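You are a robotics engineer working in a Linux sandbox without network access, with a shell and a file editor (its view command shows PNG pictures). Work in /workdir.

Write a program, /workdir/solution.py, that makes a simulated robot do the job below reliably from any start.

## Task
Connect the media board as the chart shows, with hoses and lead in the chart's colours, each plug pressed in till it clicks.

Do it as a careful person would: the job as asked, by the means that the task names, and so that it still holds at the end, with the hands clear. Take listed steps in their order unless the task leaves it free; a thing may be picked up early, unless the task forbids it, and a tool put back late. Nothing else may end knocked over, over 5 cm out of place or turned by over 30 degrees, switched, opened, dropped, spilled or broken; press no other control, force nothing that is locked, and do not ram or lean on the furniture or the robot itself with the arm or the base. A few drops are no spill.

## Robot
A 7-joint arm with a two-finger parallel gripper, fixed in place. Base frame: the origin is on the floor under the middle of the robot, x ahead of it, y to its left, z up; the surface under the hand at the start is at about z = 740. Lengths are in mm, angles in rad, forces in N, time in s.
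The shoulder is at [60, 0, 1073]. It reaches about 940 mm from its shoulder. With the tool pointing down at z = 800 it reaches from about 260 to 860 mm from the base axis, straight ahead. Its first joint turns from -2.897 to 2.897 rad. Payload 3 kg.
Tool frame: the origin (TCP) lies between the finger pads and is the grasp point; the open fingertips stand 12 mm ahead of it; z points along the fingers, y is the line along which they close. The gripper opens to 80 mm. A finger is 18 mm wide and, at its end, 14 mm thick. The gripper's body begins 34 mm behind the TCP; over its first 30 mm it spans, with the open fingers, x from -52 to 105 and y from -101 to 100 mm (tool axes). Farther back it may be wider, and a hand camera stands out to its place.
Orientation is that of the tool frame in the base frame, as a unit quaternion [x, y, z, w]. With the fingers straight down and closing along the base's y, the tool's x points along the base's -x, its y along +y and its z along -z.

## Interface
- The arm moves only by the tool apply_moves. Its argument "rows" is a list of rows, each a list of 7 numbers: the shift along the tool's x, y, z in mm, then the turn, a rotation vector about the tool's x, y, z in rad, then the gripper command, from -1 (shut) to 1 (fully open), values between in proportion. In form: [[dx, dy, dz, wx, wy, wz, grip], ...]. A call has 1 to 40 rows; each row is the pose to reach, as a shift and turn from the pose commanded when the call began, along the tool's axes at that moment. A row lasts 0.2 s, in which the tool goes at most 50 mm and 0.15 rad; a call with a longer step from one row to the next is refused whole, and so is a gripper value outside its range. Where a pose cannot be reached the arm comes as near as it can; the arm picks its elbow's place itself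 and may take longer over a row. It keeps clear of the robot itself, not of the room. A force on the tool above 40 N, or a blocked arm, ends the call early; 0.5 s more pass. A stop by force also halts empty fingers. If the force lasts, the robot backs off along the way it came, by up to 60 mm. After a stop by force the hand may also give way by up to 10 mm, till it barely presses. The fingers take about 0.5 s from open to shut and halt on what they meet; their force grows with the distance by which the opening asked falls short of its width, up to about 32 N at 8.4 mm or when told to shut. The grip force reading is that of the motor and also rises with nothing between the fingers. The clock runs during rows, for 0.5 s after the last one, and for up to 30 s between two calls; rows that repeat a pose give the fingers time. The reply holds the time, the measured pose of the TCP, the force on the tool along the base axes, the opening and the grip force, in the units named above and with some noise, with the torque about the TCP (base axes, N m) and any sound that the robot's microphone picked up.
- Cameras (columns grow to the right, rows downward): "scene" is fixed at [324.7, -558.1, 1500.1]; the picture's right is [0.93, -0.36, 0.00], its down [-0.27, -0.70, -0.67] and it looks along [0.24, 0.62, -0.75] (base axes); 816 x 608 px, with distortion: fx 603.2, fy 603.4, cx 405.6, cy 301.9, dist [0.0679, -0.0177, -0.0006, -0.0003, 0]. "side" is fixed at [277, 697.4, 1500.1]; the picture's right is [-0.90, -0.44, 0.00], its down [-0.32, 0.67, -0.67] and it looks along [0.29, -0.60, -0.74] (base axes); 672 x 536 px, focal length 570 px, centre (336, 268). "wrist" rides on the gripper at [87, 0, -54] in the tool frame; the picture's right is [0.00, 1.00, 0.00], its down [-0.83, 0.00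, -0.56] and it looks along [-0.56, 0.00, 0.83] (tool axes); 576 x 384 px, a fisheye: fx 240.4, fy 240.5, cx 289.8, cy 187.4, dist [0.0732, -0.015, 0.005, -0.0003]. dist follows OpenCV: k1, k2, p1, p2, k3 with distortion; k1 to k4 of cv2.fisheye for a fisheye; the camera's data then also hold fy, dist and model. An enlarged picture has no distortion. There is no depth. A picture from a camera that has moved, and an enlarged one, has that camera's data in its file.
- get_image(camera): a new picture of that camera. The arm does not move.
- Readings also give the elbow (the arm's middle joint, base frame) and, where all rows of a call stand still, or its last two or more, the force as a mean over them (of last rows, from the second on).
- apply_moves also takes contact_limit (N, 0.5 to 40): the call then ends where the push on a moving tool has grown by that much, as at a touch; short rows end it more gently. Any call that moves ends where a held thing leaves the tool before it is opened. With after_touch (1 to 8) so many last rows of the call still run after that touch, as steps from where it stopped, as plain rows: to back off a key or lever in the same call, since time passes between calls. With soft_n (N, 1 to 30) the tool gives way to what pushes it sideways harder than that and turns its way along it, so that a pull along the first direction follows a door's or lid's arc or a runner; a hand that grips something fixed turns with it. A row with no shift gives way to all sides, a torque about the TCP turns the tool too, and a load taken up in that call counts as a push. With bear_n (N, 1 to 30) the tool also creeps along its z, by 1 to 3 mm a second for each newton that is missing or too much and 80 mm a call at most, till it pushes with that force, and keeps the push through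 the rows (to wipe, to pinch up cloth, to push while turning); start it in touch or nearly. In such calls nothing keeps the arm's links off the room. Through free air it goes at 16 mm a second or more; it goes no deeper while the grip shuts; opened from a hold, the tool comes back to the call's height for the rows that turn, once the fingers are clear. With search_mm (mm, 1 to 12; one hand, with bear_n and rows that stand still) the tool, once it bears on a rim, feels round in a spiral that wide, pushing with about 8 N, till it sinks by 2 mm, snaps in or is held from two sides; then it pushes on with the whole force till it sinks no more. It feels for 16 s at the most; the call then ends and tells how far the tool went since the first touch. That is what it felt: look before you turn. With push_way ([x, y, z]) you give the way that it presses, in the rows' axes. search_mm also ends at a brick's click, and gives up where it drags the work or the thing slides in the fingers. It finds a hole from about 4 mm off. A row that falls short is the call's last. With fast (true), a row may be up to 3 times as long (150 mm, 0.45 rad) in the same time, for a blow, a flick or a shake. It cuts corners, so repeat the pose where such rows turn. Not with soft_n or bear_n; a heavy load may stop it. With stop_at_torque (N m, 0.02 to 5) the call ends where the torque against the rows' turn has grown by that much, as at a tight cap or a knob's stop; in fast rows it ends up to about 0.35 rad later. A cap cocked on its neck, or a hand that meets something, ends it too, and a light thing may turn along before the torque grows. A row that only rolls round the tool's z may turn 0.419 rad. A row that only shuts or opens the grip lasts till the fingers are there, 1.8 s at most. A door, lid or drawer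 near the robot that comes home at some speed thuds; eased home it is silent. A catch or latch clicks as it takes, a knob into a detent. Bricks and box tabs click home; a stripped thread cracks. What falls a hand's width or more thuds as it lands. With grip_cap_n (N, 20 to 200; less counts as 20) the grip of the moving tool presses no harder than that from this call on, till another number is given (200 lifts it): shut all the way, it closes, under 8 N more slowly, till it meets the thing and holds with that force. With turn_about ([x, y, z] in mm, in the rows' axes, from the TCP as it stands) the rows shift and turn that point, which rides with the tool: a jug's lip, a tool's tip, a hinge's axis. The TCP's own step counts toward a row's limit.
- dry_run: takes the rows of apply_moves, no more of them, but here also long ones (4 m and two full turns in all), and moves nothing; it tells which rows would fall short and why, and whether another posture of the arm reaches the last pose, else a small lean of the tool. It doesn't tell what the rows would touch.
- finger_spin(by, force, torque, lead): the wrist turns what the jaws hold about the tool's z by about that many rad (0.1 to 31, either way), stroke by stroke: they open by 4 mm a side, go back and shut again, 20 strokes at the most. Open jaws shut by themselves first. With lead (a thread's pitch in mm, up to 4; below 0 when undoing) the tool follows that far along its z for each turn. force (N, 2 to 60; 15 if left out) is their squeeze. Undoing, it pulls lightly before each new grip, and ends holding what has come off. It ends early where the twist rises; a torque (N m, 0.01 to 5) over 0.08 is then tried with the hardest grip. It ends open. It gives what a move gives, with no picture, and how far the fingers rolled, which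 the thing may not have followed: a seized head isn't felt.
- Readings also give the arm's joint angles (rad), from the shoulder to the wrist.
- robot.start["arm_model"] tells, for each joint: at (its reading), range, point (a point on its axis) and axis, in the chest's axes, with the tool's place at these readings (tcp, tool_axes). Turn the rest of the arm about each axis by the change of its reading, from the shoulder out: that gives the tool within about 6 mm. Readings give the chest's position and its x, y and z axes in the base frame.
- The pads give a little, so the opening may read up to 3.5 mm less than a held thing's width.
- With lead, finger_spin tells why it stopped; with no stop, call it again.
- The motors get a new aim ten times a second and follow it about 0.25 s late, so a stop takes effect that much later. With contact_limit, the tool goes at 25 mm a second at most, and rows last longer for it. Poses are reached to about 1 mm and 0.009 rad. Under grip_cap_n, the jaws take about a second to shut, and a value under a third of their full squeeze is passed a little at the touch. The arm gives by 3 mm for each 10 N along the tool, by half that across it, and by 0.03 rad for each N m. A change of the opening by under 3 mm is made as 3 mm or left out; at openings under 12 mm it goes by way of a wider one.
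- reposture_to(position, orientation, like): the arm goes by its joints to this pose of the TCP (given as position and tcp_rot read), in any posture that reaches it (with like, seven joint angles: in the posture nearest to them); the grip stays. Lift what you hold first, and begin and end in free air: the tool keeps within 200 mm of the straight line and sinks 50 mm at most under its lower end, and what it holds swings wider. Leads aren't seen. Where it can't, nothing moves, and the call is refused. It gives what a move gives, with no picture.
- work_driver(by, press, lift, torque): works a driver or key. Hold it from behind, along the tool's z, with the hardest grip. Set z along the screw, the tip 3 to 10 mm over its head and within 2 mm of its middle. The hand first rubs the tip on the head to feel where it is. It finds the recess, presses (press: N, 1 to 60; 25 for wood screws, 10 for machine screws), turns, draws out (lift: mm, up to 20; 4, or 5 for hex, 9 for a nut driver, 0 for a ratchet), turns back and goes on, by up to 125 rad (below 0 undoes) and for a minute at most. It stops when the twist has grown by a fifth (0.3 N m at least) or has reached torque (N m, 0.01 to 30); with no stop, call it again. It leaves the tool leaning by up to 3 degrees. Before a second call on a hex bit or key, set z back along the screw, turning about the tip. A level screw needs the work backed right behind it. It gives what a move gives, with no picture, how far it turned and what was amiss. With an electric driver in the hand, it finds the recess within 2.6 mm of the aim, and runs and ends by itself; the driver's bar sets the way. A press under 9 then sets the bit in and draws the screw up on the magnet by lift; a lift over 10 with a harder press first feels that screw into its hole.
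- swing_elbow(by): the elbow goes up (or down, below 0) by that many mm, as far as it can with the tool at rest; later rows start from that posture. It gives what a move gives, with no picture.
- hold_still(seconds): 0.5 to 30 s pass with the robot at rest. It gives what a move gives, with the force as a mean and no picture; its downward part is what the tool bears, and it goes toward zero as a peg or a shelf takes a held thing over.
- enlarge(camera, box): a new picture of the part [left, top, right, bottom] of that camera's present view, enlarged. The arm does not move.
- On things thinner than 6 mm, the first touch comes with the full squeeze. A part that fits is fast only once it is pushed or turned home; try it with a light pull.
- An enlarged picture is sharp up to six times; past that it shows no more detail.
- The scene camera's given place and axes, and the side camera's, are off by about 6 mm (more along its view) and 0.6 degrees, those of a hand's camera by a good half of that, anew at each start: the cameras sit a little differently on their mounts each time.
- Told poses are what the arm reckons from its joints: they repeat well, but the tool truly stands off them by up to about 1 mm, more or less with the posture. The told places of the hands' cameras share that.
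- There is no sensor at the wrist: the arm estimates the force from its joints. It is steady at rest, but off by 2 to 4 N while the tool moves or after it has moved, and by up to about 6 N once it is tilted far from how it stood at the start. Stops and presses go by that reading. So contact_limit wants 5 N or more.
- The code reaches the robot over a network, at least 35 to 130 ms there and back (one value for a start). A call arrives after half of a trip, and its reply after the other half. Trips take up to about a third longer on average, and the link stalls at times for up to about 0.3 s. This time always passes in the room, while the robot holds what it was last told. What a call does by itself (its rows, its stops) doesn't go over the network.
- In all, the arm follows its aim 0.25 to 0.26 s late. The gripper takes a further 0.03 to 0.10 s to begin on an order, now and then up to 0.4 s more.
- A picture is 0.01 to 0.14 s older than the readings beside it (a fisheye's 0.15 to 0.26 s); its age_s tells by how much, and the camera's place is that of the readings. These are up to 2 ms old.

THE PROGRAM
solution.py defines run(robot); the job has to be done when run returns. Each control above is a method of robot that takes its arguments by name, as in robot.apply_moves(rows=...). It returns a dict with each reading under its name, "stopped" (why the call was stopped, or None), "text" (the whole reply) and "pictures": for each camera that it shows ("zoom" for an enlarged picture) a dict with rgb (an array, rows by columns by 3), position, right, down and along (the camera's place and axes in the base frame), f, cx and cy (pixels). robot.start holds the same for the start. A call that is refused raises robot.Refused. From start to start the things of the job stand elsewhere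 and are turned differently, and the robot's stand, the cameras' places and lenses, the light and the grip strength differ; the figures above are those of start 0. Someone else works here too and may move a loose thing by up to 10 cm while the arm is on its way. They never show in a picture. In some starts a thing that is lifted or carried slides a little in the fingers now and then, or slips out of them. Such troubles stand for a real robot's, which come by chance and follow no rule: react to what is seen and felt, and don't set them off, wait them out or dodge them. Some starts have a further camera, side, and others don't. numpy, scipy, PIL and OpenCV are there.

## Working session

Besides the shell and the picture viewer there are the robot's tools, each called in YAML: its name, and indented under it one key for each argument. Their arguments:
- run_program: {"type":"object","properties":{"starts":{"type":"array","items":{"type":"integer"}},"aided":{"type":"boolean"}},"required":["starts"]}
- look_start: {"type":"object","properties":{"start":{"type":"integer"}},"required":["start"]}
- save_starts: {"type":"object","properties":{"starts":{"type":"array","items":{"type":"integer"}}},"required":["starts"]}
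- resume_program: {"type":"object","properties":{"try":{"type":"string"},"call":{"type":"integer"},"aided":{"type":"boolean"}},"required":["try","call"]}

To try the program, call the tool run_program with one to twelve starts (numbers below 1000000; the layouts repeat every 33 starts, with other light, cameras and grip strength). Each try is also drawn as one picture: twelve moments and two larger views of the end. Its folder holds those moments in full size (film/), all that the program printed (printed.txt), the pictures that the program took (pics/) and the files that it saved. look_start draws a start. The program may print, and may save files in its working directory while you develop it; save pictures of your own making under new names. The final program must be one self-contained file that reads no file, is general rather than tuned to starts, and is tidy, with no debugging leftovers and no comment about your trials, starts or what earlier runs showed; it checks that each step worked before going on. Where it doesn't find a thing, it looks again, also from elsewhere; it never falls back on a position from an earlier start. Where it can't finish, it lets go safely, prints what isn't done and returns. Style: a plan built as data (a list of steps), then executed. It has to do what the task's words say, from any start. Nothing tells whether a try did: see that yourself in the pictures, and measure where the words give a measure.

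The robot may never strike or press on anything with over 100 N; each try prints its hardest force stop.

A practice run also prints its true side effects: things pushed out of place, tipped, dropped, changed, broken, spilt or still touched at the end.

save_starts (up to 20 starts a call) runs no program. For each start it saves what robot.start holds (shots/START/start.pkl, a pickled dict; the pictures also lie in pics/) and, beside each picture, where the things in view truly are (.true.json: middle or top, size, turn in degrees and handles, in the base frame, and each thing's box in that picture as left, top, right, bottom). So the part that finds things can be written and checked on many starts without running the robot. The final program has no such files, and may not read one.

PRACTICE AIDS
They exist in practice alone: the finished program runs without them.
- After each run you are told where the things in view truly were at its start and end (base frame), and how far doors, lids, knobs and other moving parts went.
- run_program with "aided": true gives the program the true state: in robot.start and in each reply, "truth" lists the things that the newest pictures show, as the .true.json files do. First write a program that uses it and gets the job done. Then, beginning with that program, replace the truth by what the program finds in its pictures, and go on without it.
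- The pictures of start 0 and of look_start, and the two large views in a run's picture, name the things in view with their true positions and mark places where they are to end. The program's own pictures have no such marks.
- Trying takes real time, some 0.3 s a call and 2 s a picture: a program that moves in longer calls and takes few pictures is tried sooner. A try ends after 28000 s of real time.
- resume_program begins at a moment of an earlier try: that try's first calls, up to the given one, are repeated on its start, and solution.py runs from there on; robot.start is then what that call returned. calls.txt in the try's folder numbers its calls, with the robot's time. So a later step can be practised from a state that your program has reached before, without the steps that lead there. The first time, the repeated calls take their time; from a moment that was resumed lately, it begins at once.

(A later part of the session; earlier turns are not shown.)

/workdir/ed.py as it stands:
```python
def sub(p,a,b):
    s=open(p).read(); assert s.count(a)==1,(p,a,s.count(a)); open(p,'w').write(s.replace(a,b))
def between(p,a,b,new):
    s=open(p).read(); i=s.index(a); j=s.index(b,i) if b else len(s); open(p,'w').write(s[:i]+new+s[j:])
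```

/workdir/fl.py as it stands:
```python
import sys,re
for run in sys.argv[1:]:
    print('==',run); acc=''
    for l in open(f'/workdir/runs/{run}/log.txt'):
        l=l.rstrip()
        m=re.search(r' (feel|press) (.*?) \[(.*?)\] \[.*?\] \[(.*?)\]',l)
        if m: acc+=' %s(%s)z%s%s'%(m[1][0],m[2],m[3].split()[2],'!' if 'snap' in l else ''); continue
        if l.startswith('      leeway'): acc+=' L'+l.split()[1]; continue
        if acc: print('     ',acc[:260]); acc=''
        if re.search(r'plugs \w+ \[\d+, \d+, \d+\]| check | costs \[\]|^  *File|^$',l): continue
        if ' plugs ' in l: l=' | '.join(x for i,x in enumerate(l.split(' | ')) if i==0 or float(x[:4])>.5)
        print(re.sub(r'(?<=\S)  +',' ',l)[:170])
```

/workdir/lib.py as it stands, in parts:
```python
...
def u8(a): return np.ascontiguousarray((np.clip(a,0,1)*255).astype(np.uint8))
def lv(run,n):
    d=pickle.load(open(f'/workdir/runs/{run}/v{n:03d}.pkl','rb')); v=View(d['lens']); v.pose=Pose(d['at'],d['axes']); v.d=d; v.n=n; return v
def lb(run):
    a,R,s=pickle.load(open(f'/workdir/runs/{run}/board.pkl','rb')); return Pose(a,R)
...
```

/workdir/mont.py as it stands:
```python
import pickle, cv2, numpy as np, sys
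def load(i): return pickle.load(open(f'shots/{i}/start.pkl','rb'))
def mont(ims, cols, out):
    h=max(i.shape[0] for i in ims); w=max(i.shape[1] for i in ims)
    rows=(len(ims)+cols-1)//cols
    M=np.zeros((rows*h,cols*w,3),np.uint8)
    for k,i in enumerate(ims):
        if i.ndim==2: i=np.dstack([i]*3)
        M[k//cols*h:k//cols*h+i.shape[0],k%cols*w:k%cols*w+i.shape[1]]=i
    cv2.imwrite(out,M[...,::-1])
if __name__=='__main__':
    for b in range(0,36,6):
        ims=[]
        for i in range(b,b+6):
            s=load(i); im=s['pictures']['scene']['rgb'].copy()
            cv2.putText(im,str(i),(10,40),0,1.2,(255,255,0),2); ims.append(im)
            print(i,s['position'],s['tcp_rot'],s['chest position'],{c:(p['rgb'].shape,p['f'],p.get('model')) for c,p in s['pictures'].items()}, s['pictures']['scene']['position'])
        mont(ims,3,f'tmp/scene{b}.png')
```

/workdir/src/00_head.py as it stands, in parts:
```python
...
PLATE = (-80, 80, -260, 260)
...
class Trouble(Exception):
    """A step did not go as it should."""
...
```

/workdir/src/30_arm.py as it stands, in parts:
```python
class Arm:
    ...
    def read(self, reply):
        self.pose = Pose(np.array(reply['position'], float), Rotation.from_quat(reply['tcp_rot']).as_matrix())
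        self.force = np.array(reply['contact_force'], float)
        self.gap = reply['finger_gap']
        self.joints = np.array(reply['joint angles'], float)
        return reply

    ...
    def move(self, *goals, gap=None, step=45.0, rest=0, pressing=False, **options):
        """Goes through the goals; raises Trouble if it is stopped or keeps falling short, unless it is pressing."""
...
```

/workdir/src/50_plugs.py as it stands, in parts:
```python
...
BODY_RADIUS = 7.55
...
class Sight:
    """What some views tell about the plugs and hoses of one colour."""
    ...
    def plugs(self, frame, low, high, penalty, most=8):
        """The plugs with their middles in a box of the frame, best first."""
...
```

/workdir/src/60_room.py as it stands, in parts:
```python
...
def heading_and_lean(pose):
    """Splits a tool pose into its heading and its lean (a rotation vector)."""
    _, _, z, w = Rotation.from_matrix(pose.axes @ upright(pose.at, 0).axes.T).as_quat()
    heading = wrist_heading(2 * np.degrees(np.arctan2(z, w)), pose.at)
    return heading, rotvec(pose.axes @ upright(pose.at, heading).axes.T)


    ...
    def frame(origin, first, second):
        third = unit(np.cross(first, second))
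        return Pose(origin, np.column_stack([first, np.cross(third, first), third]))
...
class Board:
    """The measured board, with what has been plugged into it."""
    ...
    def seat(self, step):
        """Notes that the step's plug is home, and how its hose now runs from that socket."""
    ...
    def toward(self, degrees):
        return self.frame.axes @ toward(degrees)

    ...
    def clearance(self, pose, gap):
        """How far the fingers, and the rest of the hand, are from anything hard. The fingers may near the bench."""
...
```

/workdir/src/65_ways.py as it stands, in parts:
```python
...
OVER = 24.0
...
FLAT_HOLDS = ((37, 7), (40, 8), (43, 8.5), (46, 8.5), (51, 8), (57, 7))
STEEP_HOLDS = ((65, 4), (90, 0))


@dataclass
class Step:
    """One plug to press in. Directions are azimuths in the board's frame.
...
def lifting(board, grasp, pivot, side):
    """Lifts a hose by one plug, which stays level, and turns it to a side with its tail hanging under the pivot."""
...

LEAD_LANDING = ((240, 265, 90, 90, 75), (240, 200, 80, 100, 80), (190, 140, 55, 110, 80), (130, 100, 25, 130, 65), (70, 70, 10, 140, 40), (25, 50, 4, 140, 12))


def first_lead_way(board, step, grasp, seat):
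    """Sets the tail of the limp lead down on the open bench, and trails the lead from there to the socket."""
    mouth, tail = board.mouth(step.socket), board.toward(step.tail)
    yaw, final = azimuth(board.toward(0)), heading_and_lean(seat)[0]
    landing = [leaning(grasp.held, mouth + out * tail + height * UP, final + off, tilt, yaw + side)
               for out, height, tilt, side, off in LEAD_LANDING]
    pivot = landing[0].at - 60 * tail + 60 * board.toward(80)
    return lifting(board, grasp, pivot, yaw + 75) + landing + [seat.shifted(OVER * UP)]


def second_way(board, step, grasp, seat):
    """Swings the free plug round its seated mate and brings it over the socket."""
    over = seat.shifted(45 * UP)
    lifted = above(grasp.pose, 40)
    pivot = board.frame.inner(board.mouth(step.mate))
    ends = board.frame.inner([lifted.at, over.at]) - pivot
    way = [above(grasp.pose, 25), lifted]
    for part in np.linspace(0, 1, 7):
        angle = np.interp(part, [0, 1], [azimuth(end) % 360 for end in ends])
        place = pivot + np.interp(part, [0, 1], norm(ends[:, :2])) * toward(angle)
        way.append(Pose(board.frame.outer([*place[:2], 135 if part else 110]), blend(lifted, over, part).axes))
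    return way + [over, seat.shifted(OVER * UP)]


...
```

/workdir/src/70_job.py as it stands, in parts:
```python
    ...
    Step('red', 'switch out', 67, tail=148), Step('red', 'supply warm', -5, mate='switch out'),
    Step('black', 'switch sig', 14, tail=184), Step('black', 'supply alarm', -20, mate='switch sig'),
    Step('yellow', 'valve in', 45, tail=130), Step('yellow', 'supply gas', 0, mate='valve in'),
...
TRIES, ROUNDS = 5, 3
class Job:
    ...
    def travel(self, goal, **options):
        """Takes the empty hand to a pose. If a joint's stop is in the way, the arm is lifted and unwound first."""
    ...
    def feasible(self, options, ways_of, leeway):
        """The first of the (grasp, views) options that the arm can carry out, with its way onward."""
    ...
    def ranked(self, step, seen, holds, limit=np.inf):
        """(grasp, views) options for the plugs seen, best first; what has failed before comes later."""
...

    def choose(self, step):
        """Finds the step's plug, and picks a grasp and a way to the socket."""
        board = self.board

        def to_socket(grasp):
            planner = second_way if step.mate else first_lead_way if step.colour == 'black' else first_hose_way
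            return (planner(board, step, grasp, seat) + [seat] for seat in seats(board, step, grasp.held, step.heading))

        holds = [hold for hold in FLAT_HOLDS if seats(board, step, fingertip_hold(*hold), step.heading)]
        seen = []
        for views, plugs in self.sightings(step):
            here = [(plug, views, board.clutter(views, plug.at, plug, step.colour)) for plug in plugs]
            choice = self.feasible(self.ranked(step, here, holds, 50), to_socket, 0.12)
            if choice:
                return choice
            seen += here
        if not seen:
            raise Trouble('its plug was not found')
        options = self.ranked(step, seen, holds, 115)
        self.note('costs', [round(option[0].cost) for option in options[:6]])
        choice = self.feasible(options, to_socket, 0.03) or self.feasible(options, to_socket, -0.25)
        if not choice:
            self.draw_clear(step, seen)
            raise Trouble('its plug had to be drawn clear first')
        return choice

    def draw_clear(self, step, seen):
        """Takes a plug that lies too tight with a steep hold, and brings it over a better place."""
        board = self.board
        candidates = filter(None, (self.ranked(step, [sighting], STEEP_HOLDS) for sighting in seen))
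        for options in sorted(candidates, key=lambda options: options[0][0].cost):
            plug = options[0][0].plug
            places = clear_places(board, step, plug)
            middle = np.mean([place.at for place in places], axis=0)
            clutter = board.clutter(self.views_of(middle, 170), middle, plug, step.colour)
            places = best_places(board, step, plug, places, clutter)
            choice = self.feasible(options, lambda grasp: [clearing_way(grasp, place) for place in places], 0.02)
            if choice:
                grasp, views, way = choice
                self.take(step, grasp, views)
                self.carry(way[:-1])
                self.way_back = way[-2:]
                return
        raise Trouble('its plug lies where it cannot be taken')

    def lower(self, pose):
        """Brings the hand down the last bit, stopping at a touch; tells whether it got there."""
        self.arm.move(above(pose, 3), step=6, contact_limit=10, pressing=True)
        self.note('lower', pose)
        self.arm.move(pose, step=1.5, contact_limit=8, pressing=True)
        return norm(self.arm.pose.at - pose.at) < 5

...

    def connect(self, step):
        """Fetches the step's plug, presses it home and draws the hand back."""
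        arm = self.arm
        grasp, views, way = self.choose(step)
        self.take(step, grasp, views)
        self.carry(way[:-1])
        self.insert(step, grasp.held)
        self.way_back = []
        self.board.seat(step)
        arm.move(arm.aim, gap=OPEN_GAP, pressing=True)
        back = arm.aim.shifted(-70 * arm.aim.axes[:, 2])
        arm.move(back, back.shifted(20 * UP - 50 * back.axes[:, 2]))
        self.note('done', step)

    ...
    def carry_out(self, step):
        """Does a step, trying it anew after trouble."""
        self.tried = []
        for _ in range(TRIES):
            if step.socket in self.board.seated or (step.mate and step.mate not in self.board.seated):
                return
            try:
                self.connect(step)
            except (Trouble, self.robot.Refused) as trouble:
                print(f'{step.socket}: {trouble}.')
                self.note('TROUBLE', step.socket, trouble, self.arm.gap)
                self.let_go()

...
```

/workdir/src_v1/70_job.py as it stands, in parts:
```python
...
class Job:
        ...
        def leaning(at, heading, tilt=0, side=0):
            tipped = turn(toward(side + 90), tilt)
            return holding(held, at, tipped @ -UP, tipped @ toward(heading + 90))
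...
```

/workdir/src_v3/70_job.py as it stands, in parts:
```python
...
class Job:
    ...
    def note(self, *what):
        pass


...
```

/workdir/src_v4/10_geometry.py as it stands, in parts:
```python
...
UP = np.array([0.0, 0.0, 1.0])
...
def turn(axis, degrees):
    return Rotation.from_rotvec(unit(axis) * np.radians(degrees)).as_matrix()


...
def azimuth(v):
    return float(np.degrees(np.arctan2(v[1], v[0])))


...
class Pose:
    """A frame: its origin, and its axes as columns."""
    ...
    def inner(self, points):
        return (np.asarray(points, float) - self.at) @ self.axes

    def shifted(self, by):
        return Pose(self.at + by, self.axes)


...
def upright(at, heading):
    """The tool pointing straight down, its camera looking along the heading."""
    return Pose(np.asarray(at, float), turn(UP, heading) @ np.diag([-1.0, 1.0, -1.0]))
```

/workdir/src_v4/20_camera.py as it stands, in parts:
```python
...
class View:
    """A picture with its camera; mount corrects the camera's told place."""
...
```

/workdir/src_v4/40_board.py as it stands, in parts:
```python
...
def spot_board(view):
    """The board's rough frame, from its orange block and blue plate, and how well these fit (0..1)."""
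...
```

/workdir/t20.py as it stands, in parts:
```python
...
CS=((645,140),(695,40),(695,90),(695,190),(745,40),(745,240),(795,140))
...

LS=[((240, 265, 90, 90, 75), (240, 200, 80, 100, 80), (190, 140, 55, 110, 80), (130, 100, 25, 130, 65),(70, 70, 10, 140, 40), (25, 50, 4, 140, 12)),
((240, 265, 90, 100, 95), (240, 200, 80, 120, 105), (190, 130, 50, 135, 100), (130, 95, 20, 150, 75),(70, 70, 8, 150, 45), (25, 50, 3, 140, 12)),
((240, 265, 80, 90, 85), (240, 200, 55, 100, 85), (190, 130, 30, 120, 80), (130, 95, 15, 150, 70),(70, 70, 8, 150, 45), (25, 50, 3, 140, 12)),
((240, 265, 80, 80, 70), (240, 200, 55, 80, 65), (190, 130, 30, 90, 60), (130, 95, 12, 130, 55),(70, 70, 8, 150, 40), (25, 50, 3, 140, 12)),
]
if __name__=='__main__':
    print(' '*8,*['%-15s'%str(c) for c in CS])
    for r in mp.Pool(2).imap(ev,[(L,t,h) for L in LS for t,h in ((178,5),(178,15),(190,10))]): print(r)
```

View /workdir/runs/032_start33/film8.png

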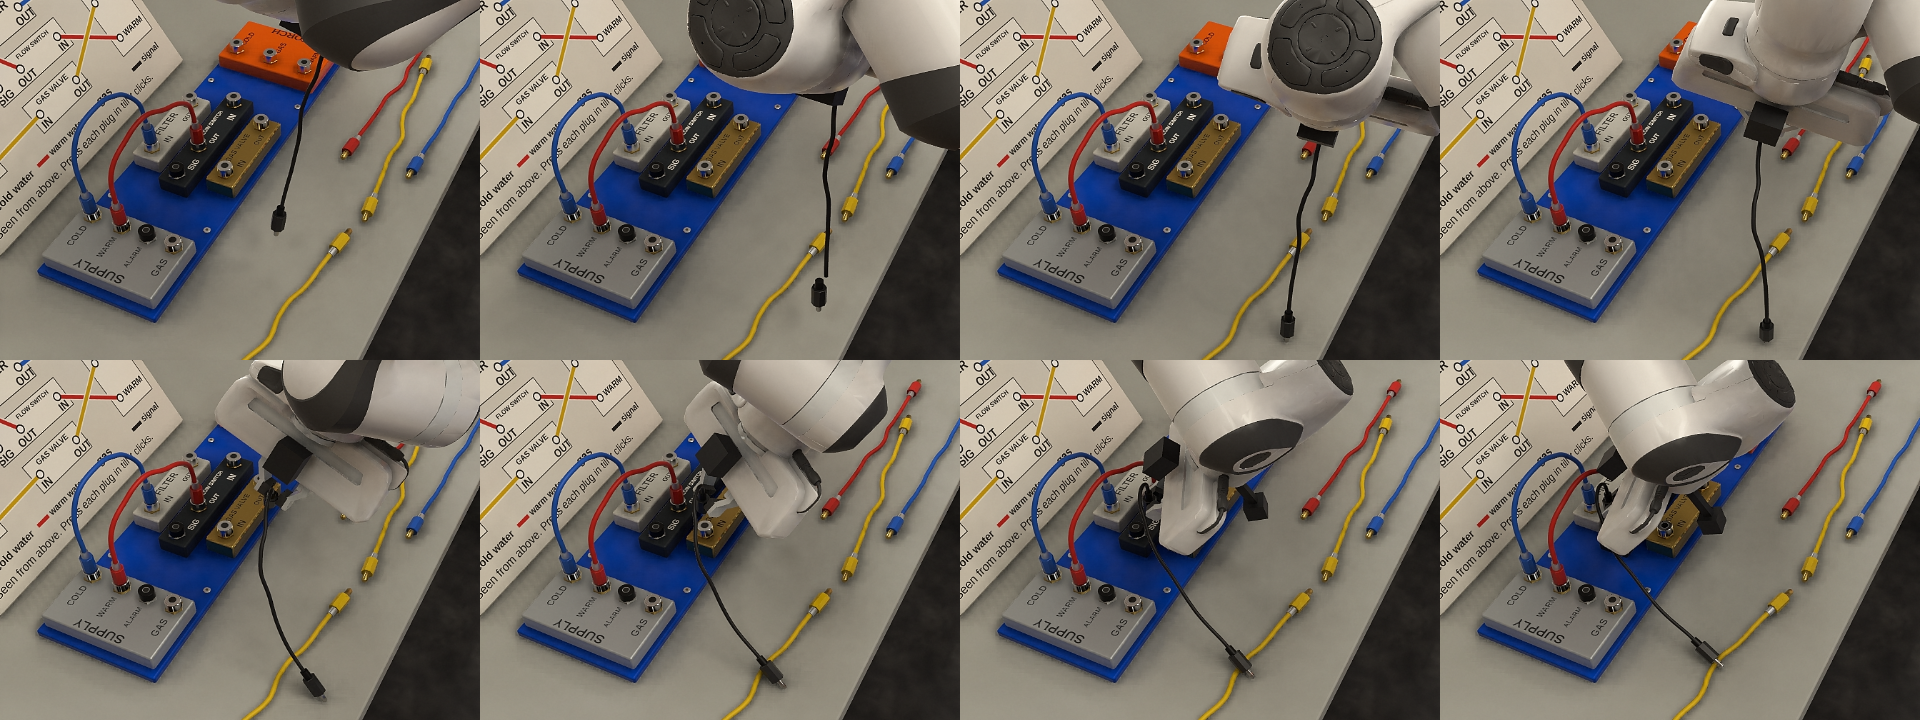

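```bash
cd /workdir && cat > t29.py <<'E'
from lib import *
ims=[]
for run in sys.argv[1:]:
    n=len(glob.glob(f'runs/{run}/v*.pkl')); V=[lv(run,n-2),lv(run,n-1)]; B=Board(lb(run))
    for p in Sight(V,'black').plugs(B.frame,(-280,0,5),(-90,260,50),B.unlikely)[:1]: print(run,p.fit,B.frame.inner(p.at),azimuth(p.axis),p.axis[2])
    ims+=[cv2.resize(cv2.imread(f'runs/{run}/s05.png')[...,::-1],(480,360)),cv2.resize(u8(V[1].rgb),(480,360))]
mont(ims,4,'/tmp/a.png')
E
python3 t29.py 032_start33
```

```text
032_start33 0.7811614123934323 [-175.72  177.42   15.58] 166.04479089918712 -0.4588213004631782
```

View /tmp/a.png

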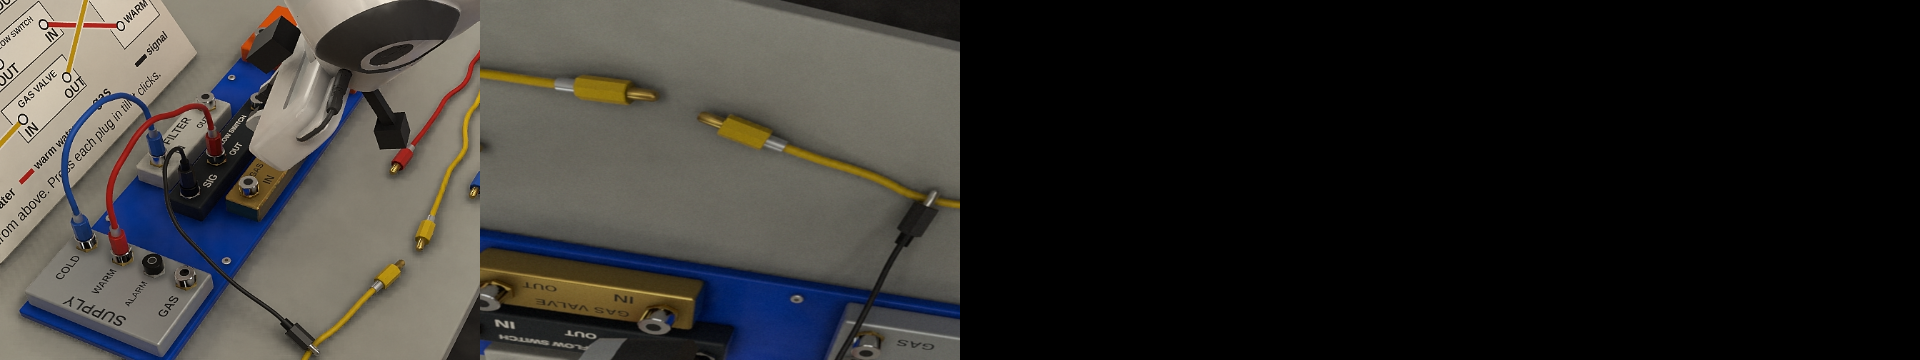

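```bash
cd /workdir && python3 - <<'E'
s=open('t20.py').read(); s=s[:s.index('LS=[')]+'''
LS=[((240, 265, 90, 90, 75), (240, 200, 80, 100, 80), (190, 140, 55, 110, 80), (130, 100, 25, 130, 65),(70, 70, 10, 140, 40), (25, 50, 4, 140, 12)),
((230, 230, 90, 90, 50), (230, 170, 80, 95, 50), (190, 120, 55, 110, 55), (130, 90, 25, 130, 60),(70, 70, 10, 140, 40), (25, 50, 4, 140, 12)),
((230, 230, 90, 85, 35), (230, 170, 70, 95, 40), (190, 120, 40, 115, 55), (130, 90, 15, 145, 70),(70, 70, 8, 150, 45), (25, 50, 3, 140, 12)),
((200, 230, 90, 105, 70), (190, 170, 75, 120, 80), (160, 120, 45, 140, 90), (120, 90, 18, 155, 80),(70, 70, 8, 150, 48), (25, 50, 3, 140, 14)),
((170, 230, 90, 120, 95), (150, 170, 75, 140, 105), (130, 120, 45, 155, 105), (105, 90, 18, 165, 85),(70, 70, 8, 150, 50), (25, 50, 3, 140, 14)),
]
if __name__=='__main__':
    print(' '*8,*['%-15s'%str(c) for c in CS])
    for r in mp.Pool(2).imap(ev,[(L,t,h) for L in LS for t,h in ((198,2),(198,14),(198,26))]): print(r)
'''
open('t20.py','w').write(s)
E
OMP_NUM_THREADS=1 OPENBLAS_NUM_THREADS=1 python3 t20.py; cat > t30.py <<'E'
from t13 import *
import collections
C=collections.defaultdict(list)
for n in range(33):
    f=np.median([s.at for s in [spot_board(View(p))[1] for p in load(n)['pictures'].values()] if s],0); C[int(round((f[0]-45)/50)*50+45),int(round((f[1]-40)/50)*50+40)].append(n)
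for k in sorted(C): print(k,C[k])
E
python3 t30.py
```

```text
         (645, 140)      (695, 40)       (695, 90)       (695, 190)      (745, 40)       (745, 240)      (795, 140)     
198 2  -8/6@8 -10/6@8  11/5@9  23/5@9 -81/5@9 -63/5@9   3/6@8   3/6@8 -40/5@9 -46/5@9  15/6@8  15/6@8  17/6@8  20/6@8 hose [104, 48, 24, 2, 14] hard 22
198 14 -24/5@9  10/5@9    +       +      0/5@9   9/5@9 -33/6@9 -45/6@9    +     22/5@9  19/6@8  20/6@9  18/6@9    +    hose [90, 47, 19, -1, 4] hard 22
198 26   8/5@9    +       +       +       +       +    -32/6@9   7/5@9    +       +     22/6@9  24/6@9    +       +    hose [75, 43, 12, -3, -4] hard 22
198 2 -41/5@7 -82/7@8 -87/5@7 -95/5@8 -41/5@7 -48/5@8   6/7@9   3/7@9 -16/5@7 -14/5@7    +       +       +       +    hose [104, 48, 24, 2, 14] hard 22
198 14    +       +     -3/6@7  -5/6@8   1/6@8  -2/6@8   6/6@8   6/6@8  13/6@9  13/6@9  21/6@8  21/6@8    +       +    hose [90, 47, 19, -1, 4] hard 22
198 26  11/5@9    +       +       +       +       +      4/6@9   0/6@9    +      0/6@9    +       +       +       +    hose [74, 43, 12, -3, -4] hard 22
198 2 -154/5@7 -155/5@8 -187/5@7 -186/5@8 -106/5@7 -134/5@8  -8/5@7 -16/5@8 -46/5@7 -41/5@7    +       +      5/6@7  -1/6@8 hose [89, 47, 24, 2, 14] hard 22
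198 14  19/6@7 -15/6@8 -24/6@7 -27/6@8 -15/6@7 -20/6@8  10/6@8  10/6@9  14/6@9  14/6@9  22/6@8  23/6@9    +       +    hose [73, 46, 19, -1, 4] hard 22
198 26 -36/6@9 -16/6@9  -4/6@9  -4/6@9    +       +      7/5@9  14/5@9    +       +     23/6@9    +       +       +    hose [58, 38, 12, -3, -4] hard 22
198 2    +       +     -5/6@7 -12/6@7   0/6@7   6/6@7   3/6@7   0/6@7 -31/6@7 -28/6@7  19/6@8  18/6@8  23/6@8  23/6@9 hose [76, 47, 23, 2, 14] hard 22
198 14 -63/6@9 -40/6@9    +       +     20/5@9    +    -36/6@9 -47/6@9    +     19/5@9  20/6@8  22/6@9  24/6@9    +    hose [60, 46, 18, -1, 4] hard 22
198 26  22/5@9    +       +       +       +       +      8/5@9  14/5@9    +       +     20/6@9  23/6@9    +       +    hose [44, 35, 11, -3, -4] hard 22
198 2  -7/6@7 -24/6@7 -30/6@7 -34/6@7   1/6@9 -16/6@7   3/6@9   2/6@9   8/6@9   8/6@9  17/6@8  18/6@9  21/6@9  22/6@9 hose [64, 47, 23, 2, 14] hard 22
198 14  -9/5@9  18/5@9    +       +     -1/5@9   5/5@9 -37/6@9 -48/6@9  17/5@9  11/5@9  19/6@9  21/6@9  22/6@9    +    hose [49, 45, 18, -1, 4] hard 22
198 26  11/5@9    +       +       +       +       +    -26/6@9   8/5@9    +       +     21/6@9  24/6@9    +       +    hose [35, 33, 11, -3, -4] hard 22
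(645, 140) [19]
(695, 40) [5]
(695, 90) [16, 25]
(695, 140) [1, 3, 6, 14, 32]
(695, 240) [12]
(745, 90) [0, 22, 26, 31]
(745, 140) [7, 10, 29]
(745, 190) [8, 23, 24]
(745, 240) [17, 27]
(795, 40) [18]
(795, 90) [4, 13, 28]
(795, 140) [2, 9, 15, 20, 21, 30]
(795, 190) [11]
```

```bash
cd /workdir && python3 - <<'E'
from ed import *
p='src/65_ways.py'
between(p,"LEAD_LANDING = ","def second_way(",'''def first_lead_way(board, step, grasp, seat):
    """Sets the tail of the limp lead down on the open bench, and trails the lead from there to its socket."""
    mouth, outward = board.mouth(step.socket), board.toward(step.tail + 33)
    yaw, final = azimuth(board.toward(0)), heading_and_lean(seat)[0]
    landing = [leaning(grasp.held, mouth + out * outward + height * UP, final + turned, tilt, yaw + side)
               for out, height, turned, tilt, side in LEAD_LANDING]
    pivot = mouth + 170 * board.toward(step.tail) + 250 * UP
    return lifting(board, grasp, pivot, yaw + 85) + landing + [seat.shifted(OVER * UP)]


''')
sub(p,"STEEP_HOLDS = ((65, 4), (90, 0))\n","""STEEP_HOLDS = ((65, 4), (90, 0))
# How the lead's first plug comes to its socket: distance, height, heading against the final one, tilt and its side.
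LEAD_LANDING = ((200, 230, 65, 90, 105), (190, 170, 75, 75, 120), (160, 120, 80, 45, 140), (120, 90, 72, 18, 155),
                (70, 70, 44, 8, 150), (25, 50, 12, 3, 140))
""")
open(p,'a').write('''

def nudging_pose(board, plug):
    """The pose with the most room in which the shut fingertips rest on top of a plug."""
    poses = [Pose(plug.at + BODY_RADIUS * UP, turn(board.toward(90), lean) @ upright(plug.at, heading).axes)
             for lean in (0, -10, -20) for heading in (0, 45, -45, 90)]
    poses = [pose.shifted(-12 * pose.axes[:, 2]) for pose in poses]
    return max(poses, key=lambda pose: min(*board.clearance(pose, 0), 6))
''')
p='src/70_job.py'
sub(p,"'switch sig', 14, tail=184","'switch sig', 24, tail=165")
sub(p,"def choose(self, step):","def choose(self, step, choosy):")
sub(p,'''"""Finds the step's plug, and picks a grasp and a way to the socket."""''','''"""Finds the step's plug, and picks a grasp and a way to the socket; if choosy, only one with room to spare."""''')
between(p,"        options = self.ranked(step, seen, holds, 115)","    def draw_clear(",'''        options = self.ranked(step, seen, holds, 70 if choosy else 115)
        self.note('costs', [round(option[0].cost) for option in options[:6]])
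        for leeway in [0.05] if choosy else [0.05, -0.25]:
            choice = self.feasible(options, to_socket, leeway)
            if choice:
                return choice
        self.draw_clear(step, seen)
        raise Trouble('its plug had to be moved clear first')

''')
sub(p,'''        raise Trouble('its plug lies where it cannot be taken')
''','''        self.nudge(max((plug for plug, _, _ in seen), key=lambda plug: plug.fit))

    def nudge(self, plug):
        """Slides a plug that no hold reaches away from the board, under the shut fingertips."""
        arm, board = self.arm, self.board
        pose = nudging_pose(board, plug)
        if min(board.clearance(pose, 0)) < 1:
            raise Trouble('its plug lies where it cannot be reached')
        y = board.frame.inner(plug.at)[1]
        away = board.toward(180 if abs(y) < PLATE[3] else 120 * np.sign(y))
        self.travel(pose.shifted(40 * UP), gap=0)
        self.lower(pose.shifted(-2 * UP))
        arm.move(arm.pose.shifted(50 * away), step=5, bear_n=7, pressing=True)
        self.note('down', pose)
''')
sub(p,"def connect(self, step):","def connect(self, step, choosy):")
sub(p,"self.choose(step)","self.choose(step, choosy)")
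sub(p,"        for _ in range(TRIES):","        for attempt in range(TRIES):")
sub(p,"self.connect(step)","self.connect(step, choosy=not (attempt or step.mate))")
E
./b.sh UPTO=6 MAXTR=5 "RESUME=('031_start43',5,185)"
```

```text
(no output)
```

resume_program:
  try: "031_start43"
  call: 185

```text
start 43: the program ran to its end; ended at 412 s after 86 calls; force stops 2, the hardest at 40 N; side effects: none; picture: runs/033_start43/film.png
truly, at the start (base frame, mm): blue hose middle [490.0, -107.0, 744.0]; blue hose plug middle [506.0, 42.0, 747.0], turned 173.0 degrees; blue hose plug middle [473.0, -255.0, 747.0], turned 172.0 degrees; blue hose middle [591.0, 352.0, 744.0]; blue hose plug middle [594.0, 501.0, 747.0], turned 178.0 degrees; blue hose plug middle [588.0, 202.0, 747.0], turned 177.0 degrees; red hose middle [475.0, 314.0, 744.0]; red hose plug middle [481.0, 464.0, 747.0], turned 180.0 degrees; red hose plug middle [469.0, 165.0, 747.0], turned 179.0 degrees; red hose middle [640.0, -114.0, 746.0]; red hose plug middle [585.0, 25.0, 748.0], turned -68.0 degrees; red hose plug middle [694.0, -253.0, 747.0], turned -164.0 degrees; yellow hose middle [515.0, 348.0, 744.0]; yellow hose plug middle [518.0, 497.0, 747.0], turned 179.0 degrees; yellow hose plug middle [512.0, 198.0, 747.0], turned 179.0 degrees; yellow hose middle [550.0, 19.0, 744.0]
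truly, at the end (base frame, mm): blue hose middle [490.0, -107.0, 744.0]; blue hose plug middle [506.0, 42.0, 747.0], turned 172.0 degrees; blue hose plug middle [473.0, -255.0, 747.0], turned 171.0 degrees; blue hose middle [798.0, 256.0, 879.0]; blue hose plug middle [798.0, 188.0, 803.0], turned 54.0 degrees; blue hose plug middle [798.0, 318.0, 803.0], turned -149.0 degrees; red hose middle [750.0, 243.0, 875.0]; red hose plug middle [745.0, 162.0, 803.0], turned 67.0 degrees; red hose plug middle [757.0, 318.0, 803.0], turned -140.0 degrees; red hose middle [656.0, -112.0, 744.0]; red hose plug middle [619.0, 33.0, 747.0], turned -172.0 degrees; red hose plug middle [695.0, -256.0, 747.0], turned -169.0 degrees; yellow hose middle [536.0, 348.0, 744.0]; yellow hose plug middle [519.0, 497.0, 747.0], turned -173.0 degrees; yellow hose plug middle [535.0, 199.0, 747.0], turned 174.0 degrees; yellow hose middle [549.0, 19.0, 744.0]
supply alarm: its plug had to be moved clear first.
supply alarm: its plug had to be moved clear first.
supply alarm: its plug had to be moved clear first.
supply alarm: its plug had to be moved clear first.
supply alarm: its plug had to be moved clear first.
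```

```bash
cd /workdir && python3 fl.py 033_start43 | cut -c1-200 | head -40
```

```text
== 033_start43
290.5 board [744.8 139.4 740.5] [-2.3 2. 1.3]
299.6 plugs black [0, 1] 0.47 [-105. 186.2 21.5] 9 -50
303.7 plugs black [2, 3] 0.64 [-92.3 213.7 9.7] 72 -12 | 0.57 [-44.8 180.3 43.8] -170 -4
313.4 down err [-49.9 0.1 -12.9] [ 1. -1.2 -0.1] [] [ 0.5 0.8 0.1 1.8 -0.1 0.6 0.6]
313.4 TROUBLE supply alarm its plug had to be moved clear first 0.0
320.4 plugs black [4, 5] 0.48 [-120.7 175.9 25.1] 61 -53
324.6 plugs black [6, 7] 0.71 [-103. 209.6 7.4] 80 0
333.9 down err [-49.5 0.2 -12.3] [ 0.9 -0.8 -0.4] [] [ 0.5 0.8 0.1 1.8 -0.1 0.6 0.6]
333.9 TROUBLE supply alarm its plug had to be moved clear first 0.0
340.9 plugs black [8, 9] 0.51 [-109.2 198.7 7.5] -108 3
345.2 plugs black [10, 11] 0.72 [-107.3 209.8 7.4] 87 -2
350.4 unreachable 130 0.02
   !! 357.7 apply_moves stopped in row 3: the force on the tool changed by as much as was asked; the commanded pose now lies on the row's line, as far along as the tool g
360.6 down err [-50.4 -0.6 -14.8] [ 1.8 -0.3 0.8] [] [ 0.6 0.8 -0. 1.8 0. 0.5 0.6]
360.6 TROUBLE supply alarm its plug had to be moved clear first 0.0
   !! 361.6 apply_moves stopped in row 1: the force on the tool passed its limit at 40 N (the readings are from after the stop); the commanded pose is now the measured on
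367.0 plugs black [14, 15] 0.47 [-114.7 204.1 7.9] -95 -5
371.2 plugs black [16, 17] 0.72 [-112.2 210. 8.9] 84 -6
376.5 unreachable 124 0.02
386.2 down err [-48.5 -0.5 -13. ] [ 1.8 -0.7 0.5] ['stops so far: 1, the hardest at 40 N'] [ 0.7 0.7 -0.1 1.9 0.1 0.5 0.5]
386.2 TROUBLE supply alarm its plug had to be moved clear first 0.0
   !! 387.2 apply_moves stopped in row 1: the force on the tool passed its limit at 40 N (the readings are from after the stop); the commanded pose is now the measured on
392.8 plugs black [20, 21] 0.53 [-108.7 202.5 6.3] -107 1
397.0 plugs black [22, 23] 0.71 [-109. 213. 8.8] 86 -2
402.3 unreachable 126 0.02
412.0 down err [-51.1 -0. -11.3] [ 1.6 -1. 0.2] ['stops so far: 2, the hardest at 40 N'] [ 0.8 0.8 -0.2 1.9 0.2 0.6 0.5]
412.0 TROUBLE supply alarm its plug had to be moved clear first 0.0
uble('its plug had to be moved clear first')
<run_path>.Trouble: its plug had to be moved clear first
During handling of the above exception, another exception occurred:
Traceback (most recent call last):
```

View /workdir/runs/033_start43/crops.png

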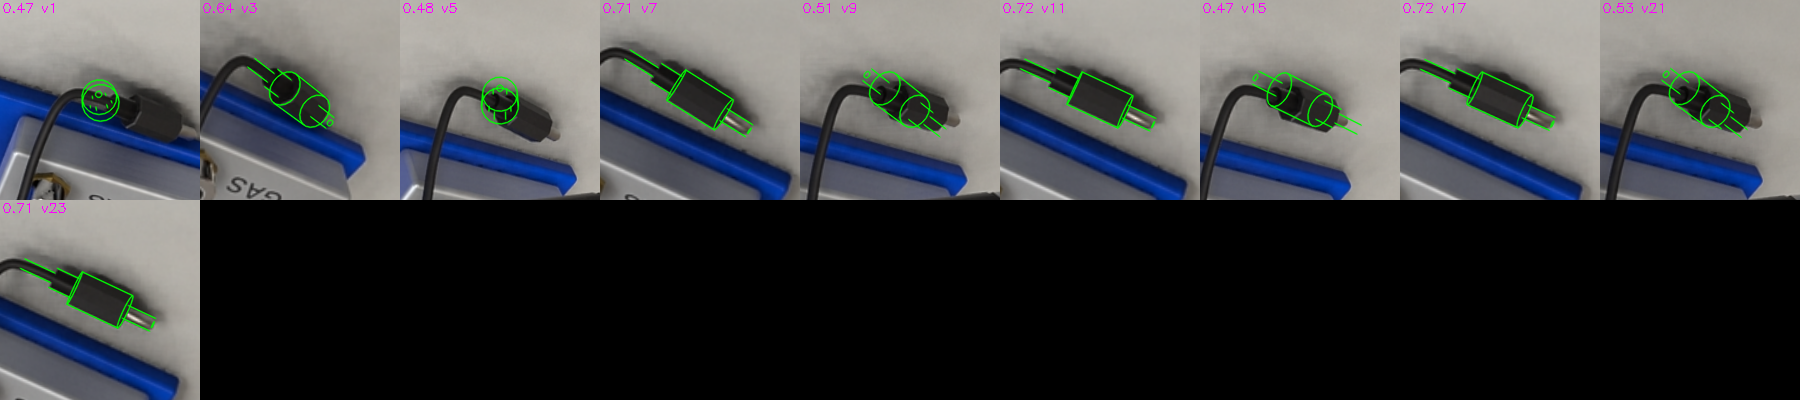

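```bash
cd /workdir && ls && wc -l src/*.py dev.py && cat b.sh && cat src/00_head.py src/10_geometry.py src/20_camera.py src/25_linkage.py
```

```text
__pycache__
b.sh
ba.pkl
ba.py
base.py
cam.py
dev.py
e1.py
e2.py
e3.py
e4.py
ed.py
ehead.py
emu.py
etail.py
exp1.py
exp2.py
fl.py
held.pkl
kin.py
lg.sh
lib.py
m.py
mont.py
pics
runs
shots
sm.py
solution.py
src
src_v1
src_v2
src_v3
src_v4
start0
t1.py
t10.py
t11.py
t12.py
t13.py
t14.py
t15.py
t16.py
t17.py
t18.py
t19.py
t2.py
t20.py
t21.py
t22.py
t23.py
t24.py
t25.py
t26.pkl
t26.py
t27.py
t28.py
t29.py
t3.py
t30.py
t4.py
t5.py
t6.py
t7.py
t8.py
t9.py
tmp
   40 src/00_head.py
   77 src/10_geometry.py
   64 src/20_camera.py
   39 src/25_linkage.py
   99 src/30_arm.py
   93 src/40_board.py
  198 src/50_plugs.py
  187 src/60_room.py
  197 src/65_ways.py
  419 src/70_job.py
  118 dev.py
 1531 total
#!/bin/sh
cd /workdir; cat src/*.py dev.py > solution.py; for l in "$@"; do echo "$l" >> solution.py; done; python3 -m py_compile solution.py
"""Connects the media board as its chart shows: six hoses and a lead, each plug pressed till it clicks.

Lengths are in mm and forces in N; angles are in degrees, except joint angles and rows (rad).
"""
import itertools
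import re
from contextlib import suppress
from dataclasses import dataclass, replace

import cv2
import numpy as np
from scipy.optimize import least_squares
from scipy.spatial.transform import Rotation, Slerp

# The board in its own frame: the origin is on the bench under its middle, x points to the chart
# and y to the supply block.
SOCKETS = {
    'supply cold': (53, 178), 'supply warm': (12, 178), 'supply alarm': (-23, 178), 'supply gas': (-58, 178),
    'filter in': (53, 48), 'filter out': (53, -48),
    'switch sig': (0, 75), 'switch out': (0, 22), 'switch in': (0, -72),
    'valve in': (-53, 48), 'valve out': (-53, -48),
    'torch cold': (53, -178), 'torch gas': (0, -178), 'torch warm': (-53, -178),
}
COLOURS = ('blue', 'red', 'yellow', 'black')
PLATE_TOP, BLOCK_TOP, SOCKET_TOP = 12.0, 38.0, 52.0
PLATE = (-80, 80, -260, 260)
BLOCKS = {
    'supply': (-73, 73, 159, 250), 'torch': (-73, 73, -250, -159),
    'filter': (34, 72, -66, 66), 'switch': (-19, 19, -90, 90), 'valve': (-72, -34, -66, 66),
}
BENCH = (-300, 90, -560, 414)
BENCH_HEIGHT = 740.0


class Trouble(Exception):
    """A step did not go as it should."""


class OutOfReach(Trouble):
    """The arm fell well short of a pose."""


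# ---------------------------------------------------------------- geometry

UP = np.array([0.0, 0.0, 1.0])


def norm(v):
    return np.linalg.norm(v, axis=-1)


def unit(v):
    v = np.asarray(v, float)
    return v / (norm(v)[..., None] + 1e-12)


def turn(axis, degrees):
    return Rotation.from_rotvec(unit(axis) * np.radians(degrees)).as_matrix()


def rotvec(matrix):
    return Rotation.from_matrix(matrix).as_rotvec()


def toward(degrees):
    """The level unit vector with this azimuth."""
    return np.array([np.cos(np.radians(degrees)), np.sin(np.radians(degrees)), 0.0])


def azimuth(v):
    return float(np.degrees(np.arctan2(v[1], v[0])))


def grid(*axes):
    return np.stack(np.meshgrid(*axes, indexing='ij'), -1).astype(float)


@dataclass
class Pose:
    """A frame: its origin, and its axes as columns."""
    at: np.ndarray
    axes: np.ndarray

    def __matmul__(self, other):
        return Pose(self.outer(other.at), self.axes @ other.axes)

    def inverse(self):
        return Pose(-self.at @ self.axes, self.axes.T)

    def outer(self, points):
        return np.asarray(points, float) @ self.axes.T + self.at

    def inner(self, points):
        return (np.asarray(points, float) - self.at) @ self.axes

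    def shifted(self, by):
        return Pose(self.at + by, self.axes)


def angle_between(one, other):
    return float(np.degrees(norm(rotvec(one.axes.T @ other.axes))))


def paced(way, shift, twist):
    """Poses along a way of poses, after its first, at most shift mm and twist rad apart."""
    places = np.array([pose.at for pose in way])
    turns = Rotation.from_matrix([pose.axes for pose in way])
    spans = np.maximum(norm(np.diff(places, axis=0)) / shift, (turns[:-1].inv() * turns[1:]).magnitude() / twist)
    times = np.concatenate([[0], np.cumsum(spans + 1e-6)])
    ticks = np.linspace(0, times[-1], int(np.ceil(times[-1])) + 1)[1:]
    places = np.column_stack([np.interp(ticks, times, column) for column in places.T])
    return [Pose(at, axes) for at, axes in zip(places, Slerp(times, turns)(ticks).as_matrix())]


def upright(at, heading):
    """The tool pointing straight down, its camera looking along the heading."""
    return Pose(np.asarray(at, float), turn(UP, heading) @ np.diag([-1.0, 1.0, -1.0]))


# ---------------------------------------------------------------- pictures

def ramp(value, zero, one):
    return np.clip((value - zero) / (one - zero), 0.0, 1.0)


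def likeness(rgb, colour):
    """How much each pixel (0..1 floats) looks like a named colour, from 0 to 1."""
    hsv = cv2.cvtColor(rgb.reshape(1, -1, 3).astype(np.float32), cv2.COLOR_RGB2HSV).reshape(rgb.shape)
    hue, saturation, value = np.moveaxis(hsv, -1, 0)
    if colour == 'black':
        return ramp(value, 0.52, 0.36) * ramp(saturation * value, 0.13, 0.07)
    if colour == 'steel':
        return ramp(value, 0.12, 0.3) * ramp(saturation, 0.55, 0.25)
    middle, width, least = {'blue': (222, 28, 0.25), 'red': (0, 16, 0.3), 'yellow': (48, 20, 0.25),
                            'brass': (42, 24, 0.2), 'orange': (18, 18, 0.25)}[colour]
    off = np.abs((hue - middle + 180) % 360 - 180)
    return ramp(off, width, 0.55 * width) * ramp(saturation, least, least + 0.2) * ramp(value, 0.04, 0.12)


class View:
    """A picture with its camera; mount corrects the camera's told place."""

    def __init__(self, picture, mount=None):
        self.lens = picture
        self.rgb = picture['rgb'].astype(np.float32) / 255
        axes = np.column_stack([picture['right'], picture['down'], picture['along']])
        self.told = Pose(np.array(picture['position'], float), axes)
        self.pose = self.told if mount is None else self.told @ mount

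    def balanced(self):
        """The picture, scaled so that its bright and colourless parts are a light neutral grey."""
        pixels = self.rgb[::6, ::6].reshape(-1, 3)
        plain = pixels[pixels.min(1) >= 0.7 * pixels.max(1)]
        if len(plain) < 100:
            return self.rgb
        bright = plain[plain.sum(1) >= 0.7 * np.percentile(plain.sum(1), 93)]
        return self.rgb * (0.75 / np.maximum(np.median(bright, axis=0), 0.3))

    def project(self, points):
        x, y, z = np.moveaxis(self.pose.inner(points), -1, 0)
        lens = self.lens
        if lens.get('model') == 'fisheye':
            off_axis = np.hypot(x, y) + 1e-9
            angle = np.arctan2(off_axis, z)
            scale = angle * np.polyval([*lens['dist'][::-1], 1], angle ** 2) / off_axis
        else:
            scale = 1 / np.maximum(z, 1.0)
            if lens.get('dist') is not None:
                k1, k2, _, _, k3 = lens['dist']
                scale = scale * np.polyval([k3, k2, k1, 1], np.minimum((x * x + y * y) * scale ** 2, 1.5))
        return np.stack([x * scale * lens['f'] + lens['cx'], y * scale * lens.get('fy', lens['f']) + lens['cy']], -1)

    def shows(self, points, margin=0):
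        pixels = self.project(points)
        return np.all((pixels > margin) & (pixels < np.array(self.rgb.shape[1::-1]) - 1 - margin), axis=-1)

    def sample(self, points, image=None):
        """The picture's values (or those of an image made from it) at a 2D array of points."""
        image = self.rgb if image is None else image
        return cv2.remap(image, self.project(points).astype(np.float32), None, cv2.INTER_LINEAR,
                         borderMode=cv2.BORDER_REPLICATE)


# ---------------------------------------------------------------- the arm

class Linkage:
    """The arm's joints, to foresee how near a way brings them to their stops."""

    def __init__(self, start):
        model, chest = start['arm_model'], np.array(start['chest position'])
        self.rest = np.array(model['at'])
        self.low, self.high = np.transpose(model['range'])
        self.points, self.axes = chest + model['point'], unit(model['axis'])
        self.tool = Pose(chest + model['tcp'], np.transpose(model['tool_axes']))

    def correction(self, joints, goal):
        """The least change of the joints that takes the tool toward a goal."""
        spins = Rotation.from_rotvec(self.axes * (joints - self.rest)[:, None]).as_matrix()
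        links = list(itertools.accumulate((Pose(point - spin @ point, spin) for point, spin in zip(self.points, spins)),
                                          Pose.__matmul__))
        points = np.array([link.outer(point) for link, point in zip(links, self.points)])
        axes = np.array([link.axes @ axis for link, axis in zip(links, self.axes)])
        tool = links[-1] @ self.tool
        error = np.concatenate([(goal.at - tool.at) / 1000, rotvec(goal.axes @ tool.axes.T)])
        effects = np.hstack([np.cross(axes, tool.at - points) / 1000, axes])
        return effects @ np.linalg.solve(effects.T @ effects + 1e-4 * np.eye(6), error)

    def follow(self, joints, way):
        """The joint angles along a way of poses."""
        course = []
        for goal in paced(way, 40, 0.15):
            for _ in range(3):
                change = self.correction(joints, goal)
                joints = joints + change / max(1.0, np.abs(change).max() / 0.4)
            course.append(joints)
        return np.array(course)

    def leeway(self, course):
        """The least angle (rad) that any joint has left in a course of joint angles."""
        return np.minimum(course - self.low, self.high - course).min()
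```

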